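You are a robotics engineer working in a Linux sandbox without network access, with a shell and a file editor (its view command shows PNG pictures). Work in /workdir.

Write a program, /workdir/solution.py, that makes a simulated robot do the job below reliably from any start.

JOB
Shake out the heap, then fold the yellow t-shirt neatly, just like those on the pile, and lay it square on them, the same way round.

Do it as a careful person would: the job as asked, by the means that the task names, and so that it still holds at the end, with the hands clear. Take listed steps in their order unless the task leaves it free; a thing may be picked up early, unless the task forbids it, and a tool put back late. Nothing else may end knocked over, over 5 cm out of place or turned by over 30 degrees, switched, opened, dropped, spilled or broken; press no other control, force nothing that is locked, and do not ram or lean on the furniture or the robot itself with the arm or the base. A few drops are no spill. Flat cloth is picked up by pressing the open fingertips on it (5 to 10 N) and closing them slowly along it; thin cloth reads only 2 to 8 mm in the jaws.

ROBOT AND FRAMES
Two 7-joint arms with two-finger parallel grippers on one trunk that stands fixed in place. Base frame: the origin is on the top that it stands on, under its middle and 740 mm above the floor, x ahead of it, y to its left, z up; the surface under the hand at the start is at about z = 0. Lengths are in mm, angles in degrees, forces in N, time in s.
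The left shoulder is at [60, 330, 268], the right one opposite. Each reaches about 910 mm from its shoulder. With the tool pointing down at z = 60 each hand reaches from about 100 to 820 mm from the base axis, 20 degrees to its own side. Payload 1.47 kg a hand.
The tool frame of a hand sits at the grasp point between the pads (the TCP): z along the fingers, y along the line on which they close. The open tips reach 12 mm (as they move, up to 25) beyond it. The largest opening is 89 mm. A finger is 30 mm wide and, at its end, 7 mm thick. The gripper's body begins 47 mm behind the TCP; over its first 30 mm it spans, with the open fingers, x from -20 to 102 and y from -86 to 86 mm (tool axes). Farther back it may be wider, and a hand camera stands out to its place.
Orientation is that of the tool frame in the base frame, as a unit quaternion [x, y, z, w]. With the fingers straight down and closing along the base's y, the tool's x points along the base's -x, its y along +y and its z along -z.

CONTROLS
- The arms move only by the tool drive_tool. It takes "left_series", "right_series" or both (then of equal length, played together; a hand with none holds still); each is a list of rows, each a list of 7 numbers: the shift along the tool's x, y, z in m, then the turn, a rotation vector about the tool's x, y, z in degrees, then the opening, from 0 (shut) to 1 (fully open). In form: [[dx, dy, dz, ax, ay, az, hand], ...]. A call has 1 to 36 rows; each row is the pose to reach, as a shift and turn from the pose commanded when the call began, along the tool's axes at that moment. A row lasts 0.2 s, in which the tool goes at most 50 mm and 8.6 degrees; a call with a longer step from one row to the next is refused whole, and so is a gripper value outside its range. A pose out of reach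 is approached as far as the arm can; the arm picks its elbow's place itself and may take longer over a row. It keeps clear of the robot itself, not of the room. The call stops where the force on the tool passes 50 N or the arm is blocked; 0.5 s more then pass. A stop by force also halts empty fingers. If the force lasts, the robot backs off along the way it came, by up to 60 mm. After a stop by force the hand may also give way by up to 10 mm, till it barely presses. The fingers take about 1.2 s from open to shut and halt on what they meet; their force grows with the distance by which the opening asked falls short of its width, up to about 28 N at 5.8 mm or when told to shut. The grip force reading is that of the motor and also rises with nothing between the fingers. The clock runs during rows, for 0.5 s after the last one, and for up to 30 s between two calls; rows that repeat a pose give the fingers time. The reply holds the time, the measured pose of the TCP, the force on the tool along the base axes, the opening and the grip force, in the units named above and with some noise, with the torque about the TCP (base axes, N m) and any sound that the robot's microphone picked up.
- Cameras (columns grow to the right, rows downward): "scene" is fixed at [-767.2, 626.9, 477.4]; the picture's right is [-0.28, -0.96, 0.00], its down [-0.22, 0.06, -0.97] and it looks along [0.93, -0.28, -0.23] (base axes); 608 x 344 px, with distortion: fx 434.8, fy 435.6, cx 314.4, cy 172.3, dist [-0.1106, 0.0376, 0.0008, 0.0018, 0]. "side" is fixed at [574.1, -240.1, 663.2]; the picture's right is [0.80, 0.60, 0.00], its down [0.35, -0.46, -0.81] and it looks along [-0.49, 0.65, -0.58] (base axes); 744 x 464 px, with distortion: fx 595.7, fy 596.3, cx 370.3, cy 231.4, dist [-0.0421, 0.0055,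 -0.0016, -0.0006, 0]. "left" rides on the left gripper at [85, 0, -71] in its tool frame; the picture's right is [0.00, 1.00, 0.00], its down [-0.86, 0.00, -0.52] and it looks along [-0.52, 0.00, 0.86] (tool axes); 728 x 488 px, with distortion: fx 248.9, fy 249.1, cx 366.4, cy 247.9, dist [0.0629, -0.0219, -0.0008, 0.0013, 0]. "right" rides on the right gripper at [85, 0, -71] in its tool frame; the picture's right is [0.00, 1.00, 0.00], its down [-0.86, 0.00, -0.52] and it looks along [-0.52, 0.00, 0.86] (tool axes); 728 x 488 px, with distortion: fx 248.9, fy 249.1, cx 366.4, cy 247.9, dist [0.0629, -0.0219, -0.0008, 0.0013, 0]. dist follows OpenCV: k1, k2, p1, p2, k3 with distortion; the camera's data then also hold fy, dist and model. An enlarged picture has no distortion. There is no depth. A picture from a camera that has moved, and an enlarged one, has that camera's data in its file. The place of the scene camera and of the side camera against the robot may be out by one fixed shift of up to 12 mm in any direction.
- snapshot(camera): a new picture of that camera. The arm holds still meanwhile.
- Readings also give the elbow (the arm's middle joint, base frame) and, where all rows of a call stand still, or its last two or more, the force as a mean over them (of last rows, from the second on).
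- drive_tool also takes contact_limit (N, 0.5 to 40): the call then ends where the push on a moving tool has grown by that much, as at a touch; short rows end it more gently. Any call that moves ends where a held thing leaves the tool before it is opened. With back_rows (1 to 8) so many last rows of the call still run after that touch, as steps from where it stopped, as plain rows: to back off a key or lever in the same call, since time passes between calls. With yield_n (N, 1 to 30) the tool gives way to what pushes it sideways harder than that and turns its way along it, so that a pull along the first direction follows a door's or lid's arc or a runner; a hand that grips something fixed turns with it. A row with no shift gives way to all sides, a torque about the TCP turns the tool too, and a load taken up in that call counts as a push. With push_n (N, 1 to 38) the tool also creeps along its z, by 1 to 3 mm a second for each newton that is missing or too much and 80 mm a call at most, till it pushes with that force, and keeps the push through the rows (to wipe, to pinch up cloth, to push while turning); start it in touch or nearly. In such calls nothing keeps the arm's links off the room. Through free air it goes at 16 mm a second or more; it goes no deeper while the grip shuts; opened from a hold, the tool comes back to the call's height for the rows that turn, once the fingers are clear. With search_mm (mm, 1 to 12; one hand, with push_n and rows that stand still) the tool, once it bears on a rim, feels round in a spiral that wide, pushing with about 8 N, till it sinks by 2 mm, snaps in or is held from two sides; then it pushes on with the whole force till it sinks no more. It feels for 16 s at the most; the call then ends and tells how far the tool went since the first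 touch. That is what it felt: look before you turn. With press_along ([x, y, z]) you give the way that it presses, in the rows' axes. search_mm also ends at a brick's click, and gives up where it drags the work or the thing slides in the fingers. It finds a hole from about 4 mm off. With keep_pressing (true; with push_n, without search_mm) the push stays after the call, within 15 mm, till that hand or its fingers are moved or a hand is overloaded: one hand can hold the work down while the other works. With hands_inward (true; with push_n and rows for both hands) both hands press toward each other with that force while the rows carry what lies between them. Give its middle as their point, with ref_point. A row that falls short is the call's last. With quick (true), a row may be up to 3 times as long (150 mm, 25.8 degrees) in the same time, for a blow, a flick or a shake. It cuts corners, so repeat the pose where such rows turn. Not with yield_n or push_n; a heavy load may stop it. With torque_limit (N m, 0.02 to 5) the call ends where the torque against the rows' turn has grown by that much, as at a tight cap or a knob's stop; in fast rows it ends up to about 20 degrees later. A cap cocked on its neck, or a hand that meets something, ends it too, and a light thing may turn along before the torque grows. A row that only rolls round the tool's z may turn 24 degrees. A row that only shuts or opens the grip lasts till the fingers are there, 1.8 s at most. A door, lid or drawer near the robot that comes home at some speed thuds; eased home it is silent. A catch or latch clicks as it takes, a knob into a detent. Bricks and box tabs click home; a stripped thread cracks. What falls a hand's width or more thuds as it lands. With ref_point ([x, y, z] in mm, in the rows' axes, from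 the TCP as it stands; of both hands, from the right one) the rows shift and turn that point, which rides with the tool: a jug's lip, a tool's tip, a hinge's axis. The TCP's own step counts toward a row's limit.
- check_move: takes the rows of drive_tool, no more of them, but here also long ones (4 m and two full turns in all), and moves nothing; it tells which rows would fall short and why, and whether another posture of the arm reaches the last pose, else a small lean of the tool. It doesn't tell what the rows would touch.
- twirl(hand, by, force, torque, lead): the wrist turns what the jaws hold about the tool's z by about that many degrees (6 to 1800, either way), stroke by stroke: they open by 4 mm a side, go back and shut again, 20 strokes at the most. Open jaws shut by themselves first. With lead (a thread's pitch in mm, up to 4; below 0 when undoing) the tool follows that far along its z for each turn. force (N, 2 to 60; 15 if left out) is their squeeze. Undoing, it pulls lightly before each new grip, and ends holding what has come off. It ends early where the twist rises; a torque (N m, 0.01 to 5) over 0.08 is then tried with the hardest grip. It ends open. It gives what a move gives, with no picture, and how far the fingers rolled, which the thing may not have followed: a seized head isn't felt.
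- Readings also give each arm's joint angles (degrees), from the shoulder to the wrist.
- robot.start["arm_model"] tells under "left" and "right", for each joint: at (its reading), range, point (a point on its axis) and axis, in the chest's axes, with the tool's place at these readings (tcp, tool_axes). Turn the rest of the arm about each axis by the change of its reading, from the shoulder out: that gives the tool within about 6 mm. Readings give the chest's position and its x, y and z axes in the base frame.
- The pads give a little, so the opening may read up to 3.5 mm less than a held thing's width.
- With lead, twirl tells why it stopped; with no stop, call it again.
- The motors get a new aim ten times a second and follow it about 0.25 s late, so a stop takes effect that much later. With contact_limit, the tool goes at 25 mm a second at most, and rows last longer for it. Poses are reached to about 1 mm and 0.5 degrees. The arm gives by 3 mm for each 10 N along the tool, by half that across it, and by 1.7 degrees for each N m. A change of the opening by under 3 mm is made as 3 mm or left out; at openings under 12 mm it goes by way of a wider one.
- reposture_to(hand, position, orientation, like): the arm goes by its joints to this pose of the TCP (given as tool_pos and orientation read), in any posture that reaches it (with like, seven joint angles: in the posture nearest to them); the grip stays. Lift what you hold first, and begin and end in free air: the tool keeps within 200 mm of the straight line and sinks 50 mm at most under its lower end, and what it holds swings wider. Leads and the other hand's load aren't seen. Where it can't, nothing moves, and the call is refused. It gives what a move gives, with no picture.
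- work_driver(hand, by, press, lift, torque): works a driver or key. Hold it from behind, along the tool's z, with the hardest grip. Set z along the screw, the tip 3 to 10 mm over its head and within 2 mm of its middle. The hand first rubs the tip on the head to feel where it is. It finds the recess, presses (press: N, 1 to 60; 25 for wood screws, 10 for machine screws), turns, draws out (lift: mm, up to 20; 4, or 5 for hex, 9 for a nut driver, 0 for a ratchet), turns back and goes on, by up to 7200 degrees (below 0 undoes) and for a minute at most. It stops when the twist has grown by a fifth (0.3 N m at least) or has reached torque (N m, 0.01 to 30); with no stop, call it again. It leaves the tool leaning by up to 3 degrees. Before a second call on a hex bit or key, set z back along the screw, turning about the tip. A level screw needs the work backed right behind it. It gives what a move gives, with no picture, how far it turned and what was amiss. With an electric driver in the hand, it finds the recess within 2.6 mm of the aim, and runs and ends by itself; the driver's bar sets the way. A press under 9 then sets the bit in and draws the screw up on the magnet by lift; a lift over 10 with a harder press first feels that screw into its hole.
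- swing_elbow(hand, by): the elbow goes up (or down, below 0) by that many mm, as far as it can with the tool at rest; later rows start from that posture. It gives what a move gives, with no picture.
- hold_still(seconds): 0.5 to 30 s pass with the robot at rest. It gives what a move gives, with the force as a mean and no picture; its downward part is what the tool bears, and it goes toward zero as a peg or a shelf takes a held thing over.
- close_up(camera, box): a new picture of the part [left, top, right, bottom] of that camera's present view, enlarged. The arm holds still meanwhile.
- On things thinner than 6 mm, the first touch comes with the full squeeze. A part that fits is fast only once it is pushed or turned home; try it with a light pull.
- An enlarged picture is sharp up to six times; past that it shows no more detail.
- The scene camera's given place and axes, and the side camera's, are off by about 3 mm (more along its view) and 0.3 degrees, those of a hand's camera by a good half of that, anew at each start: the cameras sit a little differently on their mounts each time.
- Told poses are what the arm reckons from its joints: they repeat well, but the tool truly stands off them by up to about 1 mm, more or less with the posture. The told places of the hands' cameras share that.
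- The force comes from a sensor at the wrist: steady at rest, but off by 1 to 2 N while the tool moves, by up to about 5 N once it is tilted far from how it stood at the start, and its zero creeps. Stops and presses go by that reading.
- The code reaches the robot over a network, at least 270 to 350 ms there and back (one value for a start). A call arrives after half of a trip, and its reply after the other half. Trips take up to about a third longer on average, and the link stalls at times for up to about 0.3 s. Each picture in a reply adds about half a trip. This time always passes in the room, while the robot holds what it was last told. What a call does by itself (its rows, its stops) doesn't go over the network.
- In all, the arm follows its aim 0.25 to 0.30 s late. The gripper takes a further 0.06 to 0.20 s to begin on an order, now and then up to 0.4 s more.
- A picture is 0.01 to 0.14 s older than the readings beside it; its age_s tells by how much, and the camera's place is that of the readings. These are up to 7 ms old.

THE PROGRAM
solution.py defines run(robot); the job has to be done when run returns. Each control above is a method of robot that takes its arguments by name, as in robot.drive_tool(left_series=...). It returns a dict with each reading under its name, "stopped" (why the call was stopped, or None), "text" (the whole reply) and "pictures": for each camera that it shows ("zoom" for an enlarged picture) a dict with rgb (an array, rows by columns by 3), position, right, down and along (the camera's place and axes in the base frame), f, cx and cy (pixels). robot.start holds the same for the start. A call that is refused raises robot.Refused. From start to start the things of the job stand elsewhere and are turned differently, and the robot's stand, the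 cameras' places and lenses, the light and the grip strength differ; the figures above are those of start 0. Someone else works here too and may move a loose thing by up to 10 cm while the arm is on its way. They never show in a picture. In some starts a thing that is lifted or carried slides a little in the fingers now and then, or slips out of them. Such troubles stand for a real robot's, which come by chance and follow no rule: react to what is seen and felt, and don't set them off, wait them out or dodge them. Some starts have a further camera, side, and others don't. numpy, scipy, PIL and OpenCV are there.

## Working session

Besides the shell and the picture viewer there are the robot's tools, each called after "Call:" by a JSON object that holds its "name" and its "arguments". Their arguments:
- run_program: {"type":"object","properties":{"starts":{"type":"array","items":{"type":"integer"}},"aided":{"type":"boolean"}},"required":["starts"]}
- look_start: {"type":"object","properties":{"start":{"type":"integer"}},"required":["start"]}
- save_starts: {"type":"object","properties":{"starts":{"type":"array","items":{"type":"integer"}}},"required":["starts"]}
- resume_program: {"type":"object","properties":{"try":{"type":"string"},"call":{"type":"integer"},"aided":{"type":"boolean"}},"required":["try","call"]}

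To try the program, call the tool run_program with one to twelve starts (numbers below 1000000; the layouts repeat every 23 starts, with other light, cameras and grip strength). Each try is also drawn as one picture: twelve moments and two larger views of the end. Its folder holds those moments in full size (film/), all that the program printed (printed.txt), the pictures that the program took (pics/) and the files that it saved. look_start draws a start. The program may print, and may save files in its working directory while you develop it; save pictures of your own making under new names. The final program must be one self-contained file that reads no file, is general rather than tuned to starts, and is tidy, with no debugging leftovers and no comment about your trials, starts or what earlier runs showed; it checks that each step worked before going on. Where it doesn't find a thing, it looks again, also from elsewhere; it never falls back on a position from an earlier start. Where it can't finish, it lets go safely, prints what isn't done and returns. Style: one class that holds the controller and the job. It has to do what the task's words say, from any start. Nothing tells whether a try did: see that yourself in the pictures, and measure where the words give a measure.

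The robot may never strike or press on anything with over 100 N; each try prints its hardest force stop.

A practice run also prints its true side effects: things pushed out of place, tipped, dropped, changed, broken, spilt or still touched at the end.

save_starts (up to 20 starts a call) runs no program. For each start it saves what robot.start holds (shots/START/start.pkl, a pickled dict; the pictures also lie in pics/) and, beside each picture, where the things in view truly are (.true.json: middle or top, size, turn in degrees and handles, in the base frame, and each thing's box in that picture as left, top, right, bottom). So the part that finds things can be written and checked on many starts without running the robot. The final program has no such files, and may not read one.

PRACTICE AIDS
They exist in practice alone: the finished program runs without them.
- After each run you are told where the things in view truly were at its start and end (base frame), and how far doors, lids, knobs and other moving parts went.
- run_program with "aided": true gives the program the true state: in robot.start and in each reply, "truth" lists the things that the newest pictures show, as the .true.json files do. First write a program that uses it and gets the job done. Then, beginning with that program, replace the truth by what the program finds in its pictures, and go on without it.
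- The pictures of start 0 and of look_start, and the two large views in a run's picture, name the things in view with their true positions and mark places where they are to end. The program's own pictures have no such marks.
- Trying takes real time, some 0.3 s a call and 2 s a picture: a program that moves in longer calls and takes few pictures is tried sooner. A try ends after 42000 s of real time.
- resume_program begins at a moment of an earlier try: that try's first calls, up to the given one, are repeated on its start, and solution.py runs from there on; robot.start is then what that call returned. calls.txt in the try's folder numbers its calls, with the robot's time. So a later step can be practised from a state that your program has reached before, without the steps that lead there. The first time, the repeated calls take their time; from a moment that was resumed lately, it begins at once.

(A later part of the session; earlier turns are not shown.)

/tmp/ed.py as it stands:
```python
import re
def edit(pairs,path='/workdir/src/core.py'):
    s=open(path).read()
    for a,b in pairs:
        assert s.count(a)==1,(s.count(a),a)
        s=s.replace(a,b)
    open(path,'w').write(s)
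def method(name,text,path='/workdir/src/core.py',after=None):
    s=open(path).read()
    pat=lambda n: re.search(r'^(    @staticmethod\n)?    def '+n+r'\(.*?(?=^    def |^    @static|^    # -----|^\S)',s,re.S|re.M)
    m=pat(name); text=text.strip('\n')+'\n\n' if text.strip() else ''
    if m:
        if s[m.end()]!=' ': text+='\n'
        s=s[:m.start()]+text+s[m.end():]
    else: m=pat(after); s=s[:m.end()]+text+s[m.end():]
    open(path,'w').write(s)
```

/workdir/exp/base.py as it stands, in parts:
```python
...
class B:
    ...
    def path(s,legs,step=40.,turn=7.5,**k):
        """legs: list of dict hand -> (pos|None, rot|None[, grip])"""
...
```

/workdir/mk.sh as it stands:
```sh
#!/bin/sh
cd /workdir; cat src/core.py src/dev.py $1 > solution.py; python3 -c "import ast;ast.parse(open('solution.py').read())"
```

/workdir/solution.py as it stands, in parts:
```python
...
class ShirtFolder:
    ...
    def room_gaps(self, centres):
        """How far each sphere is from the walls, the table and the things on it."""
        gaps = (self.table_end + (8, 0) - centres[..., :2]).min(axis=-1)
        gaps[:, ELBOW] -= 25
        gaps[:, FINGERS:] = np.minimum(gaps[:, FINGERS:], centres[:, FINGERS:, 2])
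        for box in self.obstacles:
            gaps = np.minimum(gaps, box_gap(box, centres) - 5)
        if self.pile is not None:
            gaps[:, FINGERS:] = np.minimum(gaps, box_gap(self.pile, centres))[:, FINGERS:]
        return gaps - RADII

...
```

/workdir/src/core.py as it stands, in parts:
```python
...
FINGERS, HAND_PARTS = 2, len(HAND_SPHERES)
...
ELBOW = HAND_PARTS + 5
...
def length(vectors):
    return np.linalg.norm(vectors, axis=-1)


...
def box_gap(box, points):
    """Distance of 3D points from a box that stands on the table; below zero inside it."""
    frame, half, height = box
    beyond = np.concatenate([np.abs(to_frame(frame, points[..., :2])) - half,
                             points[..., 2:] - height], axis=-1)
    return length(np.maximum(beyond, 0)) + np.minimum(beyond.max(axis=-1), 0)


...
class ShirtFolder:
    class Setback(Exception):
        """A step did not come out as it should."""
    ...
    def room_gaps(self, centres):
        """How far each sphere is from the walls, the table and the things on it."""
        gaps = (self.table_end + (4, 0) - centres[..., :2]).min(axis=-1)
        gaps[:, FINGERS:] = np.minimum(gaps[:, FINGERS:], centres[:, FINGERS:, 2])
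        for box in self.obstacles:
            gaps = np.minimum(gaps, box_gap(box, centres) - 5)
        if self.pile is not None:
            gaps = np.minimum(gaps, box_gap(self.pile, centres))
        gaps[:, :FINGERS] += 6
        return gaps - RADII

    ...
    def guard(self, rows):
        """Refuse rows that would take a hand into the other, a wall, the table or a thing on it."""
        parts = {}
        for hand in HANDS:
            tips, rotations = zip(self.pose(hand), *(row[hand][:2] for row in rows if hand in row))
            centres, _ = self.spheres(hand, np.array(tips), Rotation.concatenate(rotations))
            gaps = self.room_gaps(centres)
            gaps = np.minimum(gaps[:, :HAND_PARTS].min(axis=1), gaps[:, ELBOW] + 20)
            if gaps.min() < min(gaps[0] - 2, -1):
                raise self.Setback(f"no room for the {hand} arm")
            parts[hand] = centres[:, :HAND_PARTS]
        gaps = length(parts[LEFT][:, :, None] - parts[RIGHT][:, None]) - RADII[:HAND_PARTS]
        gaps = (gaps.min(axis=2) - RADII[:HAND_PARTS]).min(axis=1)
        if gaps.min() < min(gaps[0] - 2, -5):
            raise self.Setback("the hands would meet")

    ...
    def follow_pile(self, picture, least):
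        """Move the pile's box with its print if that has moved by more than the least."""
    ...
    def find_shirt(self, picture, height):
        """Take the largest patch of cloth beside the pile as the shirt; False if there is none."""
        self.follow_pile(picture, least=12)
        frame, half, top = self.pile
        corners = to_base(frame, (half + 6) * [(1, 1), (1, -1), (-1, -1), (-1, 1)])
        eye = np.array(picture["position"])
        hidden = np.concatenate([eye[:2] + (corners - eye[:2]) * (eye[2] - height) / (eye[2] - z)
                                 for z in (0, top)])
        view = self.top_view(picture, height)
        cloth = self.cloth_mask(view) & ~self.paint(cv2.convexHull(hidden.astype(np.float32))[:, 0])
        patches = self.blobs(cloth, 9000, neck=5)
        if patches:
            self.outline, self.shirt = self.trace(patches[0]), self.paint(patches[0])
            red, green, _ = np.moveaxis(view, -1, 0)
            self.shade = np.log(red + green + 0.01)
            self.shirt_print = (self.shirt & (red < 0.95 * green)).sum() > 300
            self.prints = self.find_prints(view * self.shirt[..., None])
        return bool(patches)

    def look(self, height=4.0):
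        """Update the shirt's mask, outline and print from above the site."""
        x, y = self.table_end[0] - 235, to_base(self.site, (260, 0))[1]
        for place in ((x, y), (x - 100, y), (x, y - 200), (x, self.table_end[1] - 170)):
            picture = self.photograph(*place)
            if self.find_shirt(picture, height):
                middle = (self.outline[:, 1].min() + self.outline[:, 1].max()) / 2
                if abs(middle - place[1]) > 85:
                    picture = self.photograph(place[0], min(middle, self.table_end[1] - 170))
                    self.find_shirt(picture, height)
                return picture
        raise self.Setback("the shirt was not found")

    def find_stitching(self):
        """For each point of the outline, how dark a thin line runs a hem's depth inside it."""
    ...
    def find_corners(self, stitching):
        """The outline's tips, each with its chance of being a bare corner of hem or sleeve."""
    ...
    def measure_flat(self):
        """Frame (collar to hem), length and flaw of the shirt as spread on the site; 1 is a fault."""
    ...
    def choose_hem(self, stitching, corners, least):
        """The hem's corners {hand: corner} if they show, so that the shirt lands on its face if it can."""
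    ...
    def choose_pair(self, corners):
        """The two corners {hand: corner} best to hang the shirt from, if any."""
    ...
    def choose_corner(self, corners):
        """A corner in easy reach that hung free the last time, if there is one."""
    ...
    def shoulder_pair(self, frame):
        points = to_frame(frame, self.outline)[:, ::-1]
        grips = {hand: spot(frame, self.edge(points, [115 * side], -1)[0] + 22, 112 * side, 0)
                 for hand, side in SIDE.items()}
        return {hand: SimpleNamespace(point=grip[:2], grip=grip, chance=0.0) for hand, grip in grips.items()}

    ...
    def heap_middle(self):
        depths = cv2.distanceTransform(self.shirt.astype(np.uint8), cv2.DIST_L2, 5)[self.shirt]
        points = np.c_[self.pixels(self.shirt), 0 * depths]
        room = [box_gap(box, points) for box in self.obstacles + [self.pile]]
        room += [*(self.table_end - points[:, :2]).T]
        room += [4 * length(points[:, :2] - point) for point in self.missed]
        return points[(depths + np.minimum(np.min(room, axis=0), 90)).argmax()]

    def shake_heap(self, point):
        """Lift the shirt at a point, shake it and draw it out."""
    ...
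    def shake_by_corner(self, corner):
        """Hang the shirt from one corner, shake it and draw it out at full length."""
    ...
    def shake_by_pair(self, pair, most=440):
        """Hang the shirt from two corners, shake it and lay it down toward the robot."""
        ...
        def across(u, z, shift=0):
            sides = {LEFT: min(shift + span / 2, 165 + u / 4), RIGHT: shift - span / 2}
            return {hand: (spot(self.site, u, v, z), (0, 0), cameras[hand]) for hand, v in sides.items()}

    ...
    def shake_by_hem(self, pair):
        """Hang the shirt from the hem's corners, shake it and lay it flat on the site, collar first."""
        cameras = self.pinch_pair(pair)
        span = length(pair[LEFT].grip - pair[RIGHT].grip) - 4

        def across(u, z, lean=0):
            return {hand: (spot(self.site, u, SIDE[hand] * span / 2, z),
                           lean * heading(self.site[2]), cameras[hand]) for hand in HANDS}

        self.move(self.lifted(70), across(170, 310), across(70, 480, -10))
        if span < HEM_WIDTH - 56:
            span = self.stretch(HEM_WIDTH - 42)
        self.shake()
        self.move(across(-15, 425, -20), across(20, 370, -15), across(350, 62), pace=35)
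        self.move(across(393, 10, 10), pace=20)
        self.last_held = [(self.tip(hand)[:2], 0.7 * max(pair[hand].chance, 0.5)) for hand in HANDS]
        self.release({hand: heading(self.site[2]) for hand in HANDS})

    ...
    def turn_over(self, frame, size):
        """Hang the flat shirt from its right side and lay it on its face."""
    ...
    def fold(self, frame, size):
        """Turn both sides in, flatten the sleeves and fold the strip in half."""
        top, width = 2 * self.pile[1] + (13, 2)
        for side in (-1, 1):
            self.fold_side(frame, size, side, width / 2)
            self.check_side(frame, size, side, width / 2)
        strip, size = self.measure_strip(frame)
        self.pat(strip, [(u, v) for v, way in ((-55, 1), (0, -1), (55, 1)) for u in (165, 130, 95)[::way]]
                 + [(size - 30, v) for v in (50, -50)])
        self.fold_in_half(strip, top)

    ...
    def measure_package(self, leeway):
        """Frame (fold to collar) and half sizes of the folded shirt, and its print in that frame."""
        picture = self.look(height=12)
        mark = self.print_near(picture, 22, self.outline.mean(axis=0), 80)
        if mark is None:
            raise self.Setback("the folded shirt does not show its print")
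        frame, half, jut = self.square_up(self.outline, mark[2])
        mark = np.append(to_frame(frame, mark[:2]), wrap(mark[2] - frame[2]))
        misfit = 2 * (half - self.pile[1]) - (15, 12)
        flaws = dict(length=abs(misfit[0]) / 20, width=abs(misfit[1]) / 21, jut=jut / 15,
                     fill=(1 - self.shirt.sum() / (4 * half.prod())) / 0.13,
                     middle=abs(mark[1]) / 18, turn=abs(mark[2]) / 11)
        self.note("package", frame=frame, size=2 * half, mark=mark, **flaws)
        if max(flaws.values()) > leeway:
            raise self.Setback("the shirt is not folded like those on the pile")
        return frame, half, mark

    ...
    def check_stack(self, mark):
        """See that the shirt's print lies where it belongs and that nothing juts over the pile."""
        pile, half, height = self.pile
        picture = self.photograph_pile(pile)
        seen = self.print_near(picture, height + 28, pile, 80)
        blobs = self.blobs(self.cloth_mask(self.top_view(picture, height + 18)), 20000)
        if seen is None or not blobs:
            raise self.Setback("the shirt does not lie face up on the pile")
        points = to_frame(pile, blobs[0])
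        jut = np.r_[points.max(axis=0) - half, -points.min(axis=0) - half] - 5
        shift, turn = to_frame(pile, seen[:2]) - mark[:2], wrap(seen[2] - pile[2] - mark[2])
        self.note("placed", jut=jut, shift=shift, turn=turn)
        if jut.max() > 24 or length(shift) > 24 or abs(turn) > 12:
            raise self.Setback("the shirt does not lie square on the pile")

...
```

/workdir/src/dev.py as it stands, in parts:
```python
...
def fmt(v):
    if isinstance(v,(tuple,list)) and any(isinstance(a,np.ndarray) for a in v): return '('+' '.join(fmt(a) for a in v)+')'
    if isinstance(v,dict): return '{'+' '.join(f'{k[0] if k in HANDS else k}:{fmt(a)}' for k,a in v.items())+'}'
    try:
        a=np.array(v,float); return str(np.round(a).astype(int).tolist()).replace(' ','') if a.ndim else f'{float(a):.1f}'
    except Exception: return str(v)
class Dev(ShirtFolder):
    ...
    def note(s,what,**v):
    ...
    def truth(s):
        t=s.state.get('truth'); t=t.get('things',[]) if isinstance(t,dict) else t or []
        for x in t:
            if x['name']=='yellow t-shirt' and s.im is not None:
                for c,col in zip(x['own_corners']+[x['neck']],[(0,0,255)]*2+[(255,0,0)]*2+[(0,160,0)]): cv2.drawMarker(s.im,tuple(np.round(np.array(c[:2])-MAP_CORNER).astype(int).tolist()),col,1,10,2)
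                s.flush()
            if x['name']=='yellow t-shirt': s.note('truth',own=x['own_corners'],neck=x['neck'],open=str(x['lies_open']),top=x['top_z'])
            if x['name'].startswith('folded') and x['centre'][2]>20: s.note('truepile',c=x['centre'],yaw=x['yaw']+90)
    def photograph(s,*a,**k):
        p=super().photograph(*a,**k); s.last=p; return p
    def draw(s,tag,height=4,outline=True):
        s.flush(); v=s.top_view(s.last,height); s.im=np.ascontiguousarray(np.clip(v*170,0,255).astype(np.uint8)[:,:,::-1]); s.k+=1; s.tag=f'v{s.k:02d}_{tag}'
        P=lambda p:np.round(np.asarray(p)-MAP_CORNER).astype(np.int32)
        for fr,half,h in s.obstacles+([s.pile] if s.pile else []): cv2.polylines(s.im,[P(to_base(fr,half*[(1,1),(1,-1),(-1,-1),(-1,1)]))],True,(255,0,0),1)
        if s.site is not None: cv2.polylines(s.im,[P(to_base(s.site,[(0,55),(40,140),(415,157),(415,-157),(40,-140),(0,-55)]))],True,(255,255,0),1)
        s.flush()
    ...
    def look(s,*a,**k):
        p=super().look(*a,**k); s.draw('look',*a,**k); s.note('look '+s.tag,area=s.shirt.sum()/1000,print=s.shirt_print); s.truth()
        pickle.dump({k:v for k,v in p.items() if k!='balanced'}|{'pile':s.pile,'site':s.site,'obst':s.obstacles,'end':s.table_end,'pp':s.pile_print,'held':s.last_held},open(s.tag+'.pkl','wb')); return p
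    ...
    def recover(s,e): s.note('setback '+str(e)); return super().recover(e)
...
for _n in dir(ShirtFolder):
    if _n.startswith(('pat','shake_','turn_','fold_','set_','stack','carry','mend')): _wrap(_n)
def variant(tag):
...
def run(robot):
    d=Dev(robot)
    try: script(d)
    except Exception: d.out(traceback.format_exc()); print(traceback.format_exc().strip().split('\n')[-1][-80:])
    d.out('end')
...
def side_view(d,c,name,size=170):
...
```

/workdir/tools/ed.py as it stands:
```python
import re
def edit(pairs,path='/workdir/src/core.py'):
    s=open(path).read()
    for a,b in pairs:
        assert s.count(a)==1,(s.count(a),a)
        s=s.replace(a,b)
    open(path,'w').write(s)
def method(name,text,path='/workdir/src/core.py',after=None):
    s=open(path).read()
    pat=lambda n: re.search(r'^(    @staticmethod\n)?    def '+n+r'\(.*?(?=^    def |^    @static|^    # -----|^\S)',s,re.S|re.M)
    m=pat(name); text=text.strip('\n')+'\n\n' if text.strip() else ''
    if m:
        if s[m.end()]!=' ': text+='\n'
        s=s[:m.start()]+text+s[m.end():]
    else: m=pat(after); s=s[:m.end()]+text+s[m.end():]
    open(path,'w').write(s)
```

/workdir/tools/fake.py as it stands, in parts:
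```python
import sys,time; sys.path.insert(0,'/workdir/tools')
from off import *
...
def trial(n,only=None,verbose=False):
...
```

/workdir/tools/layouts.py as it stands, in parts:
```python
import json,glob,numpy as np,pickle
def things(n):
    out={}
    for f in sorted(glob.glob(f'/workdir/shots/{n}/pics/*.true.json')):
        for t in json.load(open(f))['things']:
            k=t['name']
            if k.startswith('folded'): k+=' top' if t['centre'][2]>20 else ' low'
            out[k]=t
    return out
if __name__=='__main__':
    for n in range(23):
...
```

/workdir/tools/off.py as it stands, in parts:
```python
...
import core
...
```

```bash
cd /workdir; cat > /tmp/e.py <<'E'
import sys; sys.path.insert(0,'/workdir/tools')
from ed import *
edit([("2 * self.pile[1] + (13, 2)","2 * self.pile[1] + (10, -2)"),
("2 * (half - self.pile[1]) - (15, 12)","2 * (half - self.pile[1]) - (7, 2)"),
("width=abs(misfit[1]) / 21","width=abs(misfit[1]) / 20"),
("165 + u / 4","155 + u / 4"),
("        self.follow_pile(picture, least=12)\n",""),
("""            picture = self.photograph(*place)
""","""            picture = self.photograph(*place)
            self.follow_pile(picture, least=12)
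"""),
("if jut.max() > 24 or length(shift) > 24 or abs(turn) > 12:","if jut.max() > 22 or length(shift) > 20 or abs(turn) > 10:"),
])
method('spread','''
    def shake_once(self, frame, size, flaw, done):
        """Shake the shirt in the way that suits how it lies after the shakes done; name that way."""
        if not self.last_held:
            self.shake_heap(self.heap_middle())
            return "heap"
        laid_out = flaw < (3 if done[-1] in ("hem", "side") else 1.2)
        if laid_out and flaw < 2.2 and self.shirt_print:
            self.turn_over(frame, size)
            return "side"
        stitching = self.find_stitching()
        corners = self.find_corners(stitching)
        self.note("corners", corners=corners, hem="", stitching=stitching)
        hem_failed = done[-1] == "hem" and (laid_out or done[-2] == "hem")
        least_odds = 2 if laid_out or done[-1] == "hem" else -0.7
        if not hem_failed and (pair := self.choose_hem(stitching, corners, least_odds)):
            self.shake_by_hem(pair)
            return "hem"
        if laid_out:
            self.shake_by_pair(self.shoulder_pair(frame), most=0)
            return "shoulders"
        if pair := self.choose_pair(corners):
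            self.shake_by_pair(pair)
        elif corner := self.choose_corner(corners):
            self.shake_by_corner(corner)
        else:
            self.shake_heap(self.heap_middle())
        return "corners"

    def spread(self):
        """Shake the shirt out until it lies flat on its face; return its frame and length."""
        done = [None, None]
        for _ in range(40):
            self.look()
            frame, size, flaw = self.measure_flat()
            leeway = (1 + 0.15 * done.count("shoulders")) * (1 if done[-1] == "hem" else 0.55)
            if flaw < leeway and not self.shirt_print:
                return frame, size
            try:
                done.append(self.shake_once(frame, size, flaw, done))
            except self.Setback as setback:
                done.append(None)
                self.recover(setback)
        raise self.Setback("the shirt would not lie flat")
''')
E
python3 /tmp/e.py; sed -i "s/if _n.startswith(('pat','shake_',/if _n!='shake_once' and _n.startswith(('pat','back_off','take_back','shake_',/" src/dev.py
cat > src/t4.py <<'E'
CAP=8800
def script(d):
    once,package,check=d.shake_once,d.measure_package,d.check_stack
    def once2(*a):
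        if time.time()-d.t0>CAP: raise KeyError('cap')
        return once(*a)
    def package2(*a):
        try: return package(*a)
        finally: side_view(d,[*d.outline.mean(0),20],'package')
    def check2(*a):
        try: return check(*a)
        finally: d.draw('end',d.pile[2]+18,False); d.truth(); side_view(d,[*d.pile[0][:2],40],'pile')
    d.shake_once,d.measure_package,d.check_stack=once2,package2,check2
    d.run()
E
python3 tools/fake.py 3,9,12,19,14,2,5,0,4,10 heap,tip,diag,slv,hemL,hemR,hemN,hem,turn 2>&1 | grep -v '^[0-9]' | awk '{print}' | grep '!!\|el *-\|room *-\|apart *-' | cut -c1-210
```

```text
 hemL  26s cpu0.9 apart  13 room  53 el  -3 reach 330-531 lean 39 j6  19 j7 129 p  0/ 0 | room  22 el 286 reach 371-596 lean 20 j6  37 j7  72 p  0/ 0 
 hemR  26s cpu0.9 apart  30 room  13 el  -3 reach 350-535 lean 39 j6  19 j7 140 p  5/ 1 | room  22 el 286 reach 242-596 lean 20 j6  22 j7  72 p  0/ 0 
 hemN  26s cpu0.9 apart  48 room  53 el  -3 reach 186-531 lean 39 j6  19 j7 162 p 16/ 1 | room  22 el 286 reach 232-596 lean 20 j6  22 j7  73 p  0/ 0 
 hem   25s cpu1.0 apart  67 room  53 el  -3 reach 350-531 lean 39 j6  19 j7 129 p  0/ 0 | room  12 el 232 reach 371-613 lean 20 j6  37 j7  73 p  0/ 0 
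 slv   29s cpu0.9 apart  14 room  43 el -12 reach 185-606 lean 25 j6  41 j7 142 p 25/ 3 | room  21 el 317 reach 264-628 lean 25 j6  28 j7 118 p  0/ 0 
 hemL  26s cpu1.0 apart  11 room  22 el  -8 reach 331-530 lean 39 j6  19 j7 133 p  0/ 0 | room  22 el 283 reach 371-599 lean 20 j6  37 j7  74 p  0/ 0 
 hemR  26s cpu1.0 apart  29 room  12 el  -8 reach 345-535 lean 39 j6  19 j7 142 p  5/ 1 | room  22 el 283 reach 241-599 lean 20 j6  22 j7  74 p  0/ 0 
 hemN  26s cpu1.0 apart  56 room  55 el  -8 reach 185-529 lean 36 j6  19 j7 139 p 22/ 1 | room  22 el 283 reach 228-599 lean 20 j6  22 j7  74 p  0/ 0 
 hem   25s cpu1.0 apart  46 room  53 el  -8 reach 345-529 lean 36 j6  19 j7 142 p  0/ 0 | room  12 el 228 reach 371-616 lean 20 j6  37 j7  75 p  0/ 0 
 hemL  26s cpu1.0 apart  11 room  21 el -13 reach 296-535 lean 38 j6  17 j7 159 p  0/ 0 | room  20 el 309 reach 352-575 lean 20 j6  33 j7  75 p  0/ 0 
 hemR  25s cpu1.0 apart  18 room  10 el -13 reach 319-535 lean 38 j6  17 j7 159 p 11/ 0 | room  20 el 309 reach 211-575 lean 20 j6  22 j7  75 p  0/ 0 
 hemN  26s cpu1.0 apart  37 room  19 el -14 reach 194-534 lean 38 j6  16 j7 149 p 22/ 0 | room  20 el 309 reach 197-575 lean 20 j6  22 j7  75 p  0/ 0 
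 hem   25s cpu1.0 apart  22 room  27 el -14 reach 318-534 lean 38 j6  16 j7 159 p  0/ 0 | room  20 el 262 reach 371-589 lean 20 j6  33 j7  76 p  0/ 0 
 turn  18s cpu0.8 apart  34 room  15 el  45 reach 339-626 lean 15 j6  21 j7  83 p  0/ 0 | room  18 el 343 reach 263-546 lean 14 j6  23 j7  58 p  0/ 0 !!no room for the left arm
 hemL  26s cpu1.0 apart   9 room  22 el  -3 reach 356-528 lean 35 j6  21 j7 123 p  0/ 0 | room  16 el 284 reach 371-597 lean 20 j6  37 j7  69 p  0/ 0 
 hemR  26s cpu0.9 apart  30 room  14 el  -3 reach 367-535 lean 35 j6  21 j7 136 p  5/ 1 | room  16 el 284 reach 254-597 lean 20 j6  23 j7  69 p  0/ 0 
 hemN  26s cpu1.0 apart  41 room  53 el  -3 reach 196-528 lean 35 j6  21 j7 155 p 21/ 1 | room  16 el 285 reach 247-597 lean 20 j6  22 j7  70 p  0/ 0 
 hem   25s cpu1.0 apart  76 room  53 el  -3 reach 366-528 lean 35 j6  21 j7 123 p  0/ 0 | room  11 el 255 reach 371-610 lean 20 j6  37 j7  70 p  5/ 5 
 hem   27s cpu1.2 apart 109 room  53 el 172 reach 370-527 lean 20 j6  22 j7  85 p  0/ 0 | room  -1 el 205 reach 371-627 lean 35 j6  32 j7  49 p 35/ 6 
 hem   27s cpu1.3 apart 109 room  53 el 172 reach 370-527 lean 20 j6  22 j7  85 p  0/ 0 | room  -1 el 205 reach 371-627 lean 35 j6  32 j7  49 p 35/ 6 
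```

```bash
cd /workdir; cat > /tmp/p.py <<'E'
import sys; sys.path.insert(0,"/workdir/tools")
from fake import *
g=ShirtFolder.guard
def guard(s,rows):
    try: g(s,rows)
    except s.Setback as e: print('   REFUSED',e,[fmt(r[0]) for r in rows[-1].values()])
ShirtFolder.guard=guard
trial(12,['hem','turn'],True)
E
python3 /tmp/p.py | cut -c1-120 | awk '/site|REF|hem|turn/ || /el-|room-|el[0-5] /' | cut -c1-110 | head -40; python3 tools/fake.py 3,9,11,12,15,18,19,20,21 site
```

```text
12 site [180,20,18] pile [371,363,8]
 hem   25s cpu1.1 apart  22 room  27 el -14 reach 318-534 lean 38 j6  16 j7 159 p  0/ 0 | room  20 el 262 reac
     row 66 [205,170,410] 20>174 room257 el-14 re471 j6 118 [288,-87,410] 10>-162 room329 el450 re516 j6 107
     row 66 [205,170,410] 20>174 room257 el-14 re471 j6 118 [288,-87,410] 10>-162 room329 el450 re516 j6 107
     row 66 [205,170,410] 20>174 room257 el-14 re471 j6 118 [288,-87,410] 10>-162 room329 el450 re516 j6 107
     row 66 [205,170,410] 20>174 room257 el-14 re471 j6 118 [288,-87,410] 10>-162 room329 el450 re516 j6 107
     row 37 [151,153,443] 29>153 room294 el5 re509 j6 131 [234,-104,443] 17>-162 room353 el449 re532 j6 119
   REFUSED no room for the left arm ['[489,285,57]', '[203,219,57]']
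 turn  24s cpu1.0 apart  30 room  15 el  45 reach 334-626 lean 15 j6  21 j7  83 p  0/ 0 | room  18 el 343 reac
3 [210,50,14] [277,376,5] ; 9 [210,40,16] [325,374,7] ; 11 [210,55,12] [282,375,5] ; 12 [180,20,18] [371,363,8] ; 15 [210,40,16] [325,370,3] ; 18 [210,50,14] [270,380,0] ; 19 [220,70,10] [367,390,2] ; 20 [210,40,16] [320,371,-1] ; 21 [190,65,10] [349,379,-6] ; 
```

```bash
cd /workdir; cat > /tmp/e.py <<'E'
import sys; sys.path.insert(0,'/workdir/tools')
from ed import *
edit([("""            gaps = np.minimum(gaps, box_gap(self.pile, centres))
""","""            gaps[:, FINGERS:] = np.minimum(gaps, box_gap(self.pile, centres))[:, FINGERS:]
"""),
("gaps[:, ELBOW] + 20","gaps[:, ELBOW] + 30"),
("across(170, 310), across(70, 480, -10)","across(190, 310), across(100, 485, -10)"),
])
E
python3 /tmp/e.py; python3 tools/fake.py 12,21,19,15,6,22,8,7 2>&1 | grep '!!\|el *-\|room *-\|apart *-' | cut -c1-210; ./mk.sh src/t4.py; cp src/core.py exp/core_v6.py
```

```text
 hemL  26s cpu1.0 apart   9 room  21 el -12 reach 296-533 lean 38 j6  17 j7 159 p  0/ 0 | room  20 el 309 reach 358-594 lean 20 j6  33 j7  75 p  0/ 0 
 hemR  26s cpu1.1 apart  18 room  10 el -12 reach 319-533 lean 38 j6  17 j7 159 p 11/ 0 | room  20 el 309 reach 211-594 lean 20 j6  22 j7  75 p  0/ 0 
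 hemN  26s cpu1.1 apart  37 room  19 el -12 reach 194-532 lean 38 j6  16 j7 149 p 22/ 0 | room  20 el 309 reach 197-594 lean 20 j6  22 j7  75 p  0/ 0 
 hem   25s cpu1.1 apart  22 room  27 el -12 reach 318-532 lean 38 j6  16 j7 159 p  0/ 0 | room  20 el 262 reach 371-594 lean 20 j6  33 j7  76 p  0/ 0 
 half  21s cpu1.0 apart  -1 room   6 el   8 reach 185-499 lean 43 j6  24 j7 153 p  4/ 2 | room   9 el 221 reach 236-623 lean 34 j6  17 j7 107 p  7/ 2 
 slv   29s cpu1.0 apart  18 room  45 el  -6 reach 184-615 lean 27 j6  41 j7 161 p 22/ 2 | room  57 el 328 reach 238-625 lean 21 j6  27 j7 110 p  0/ 0 
 hemL  26s cpu1.1 apart  11 room  30 el  -2 reach 344-532 lean 40 j6  19 j7 128 p  0/ 0 | room  13 el 310 reach 371-600 lean 20 j6  33 j7  68 p  0/ 0 
 hemR  26s cpu1.1 apart  31 room  14 el  -2 reach 344-532 lean 40 j6  19 j7 137 p  5/ 1 | room  13 el 310 reach 231-600 lean 20 j6  22 j7  68 p  0/ 0 
 hemN  26s cpu1.2 apart  38 room  53 el  -2 reach 185-532 lean 40 j6  19 j7 161 p 21/ 1 | room  11 el 311 reach 226-599 lean 20 j6  22 j7  69 p  0/ 0 
 hem   26s cpu1.1 apart  60 room  53 el  -2 reach 344-532 lean 40 j6  19 j7 128 p  0/ 0 | room  11 el 266 reach 371-599 lean 20 j6  33 j7  69 p  0/ 0 
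 stack  1s cpu0.2 apart  45 room  82 el  41 reach 269-401 lean 15 j6  33 j7  22 p -1/-1 | room  51 el 419 reach 371-432 lean 15 j6  36 j7  26 p -1/-1 !!no room for the right arm
 slv   29s cpu1.0 apart  14 room  41 el -12 reach 185-606 lean 25 j6  41 j7 142 p 25/ 3 | room  21 el 317 reach 264-628 lean 25 j6  28 j7 118 p  0/ 0 
 hemL  26s cpu1.1 apart  10 room  29 el  -2 reach 343-534 lean 39 j6  19 j7 133 p  0/ 0 | room  22 el 283 reach 371-611 lean 20 j6  37 j7  74 p  0/ 0 
 hemR  26s cpu1.2 apart  29 room  12 el  -2 reach 345-535 lean 39 j6  19 j7 142 p  5/ 1 | room  22 el 283 reach 241-611 lean 20 j6  22 j7  74 p  0/ 0 
 hemN  26s cpu1.2 apart  56 room  55 el  -2 reach 185-534 lean 36 j6  19 j7 139 p 22/ 1 | room  22 el 283 reach 228-610 lean 20 j6  22 j7  74 p  0/ 0 
 hem   25s cpu1.1 apart  46 room  53 el  -2 reach 345-534 lean 36 j6  19 j7 142 p  0/ 0 | room  12 el 228 reach 371-616 lean 20 j6  37 j7  75 p  0/ 0 
 half  20s cpu1.0 apart  -0 room   7 el   5 reach 190-533 lean 43 j6  24 j7 143 p  4/ 2 | room   9 el 224 reach 260-622 lean 34 j6  18 j7 107 p  7/ 2 
 stack  1s cpu0.2 apart  45 room  90 el 276 reach 290-410 lean 15 j6  44 j7  60 p -1/-1 | room  51 el 352 reach 371-561 lean 15 j6  44 j7  42 p -1/-1 !!no room for the right arm
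 stack  1s cpu0.2 apart  45 room  82 el 159 reach 260-381 lean 15 j6  37 j7  45 p -1/-1 | room  48 el 392 reach 371-501 lean 15 j6  40 j7  29 p -1/-1 !!no room for the right arm
 stack  1s cpu0.2 apart  45 room  90 el 159 reach 260-414 lean 15 j6  37 j7  26 p -1/-1 | room  48 el 392 reach 371-501 lean 15 j6  40 j7  29 p -1/-1 !!no room for the right arm
```

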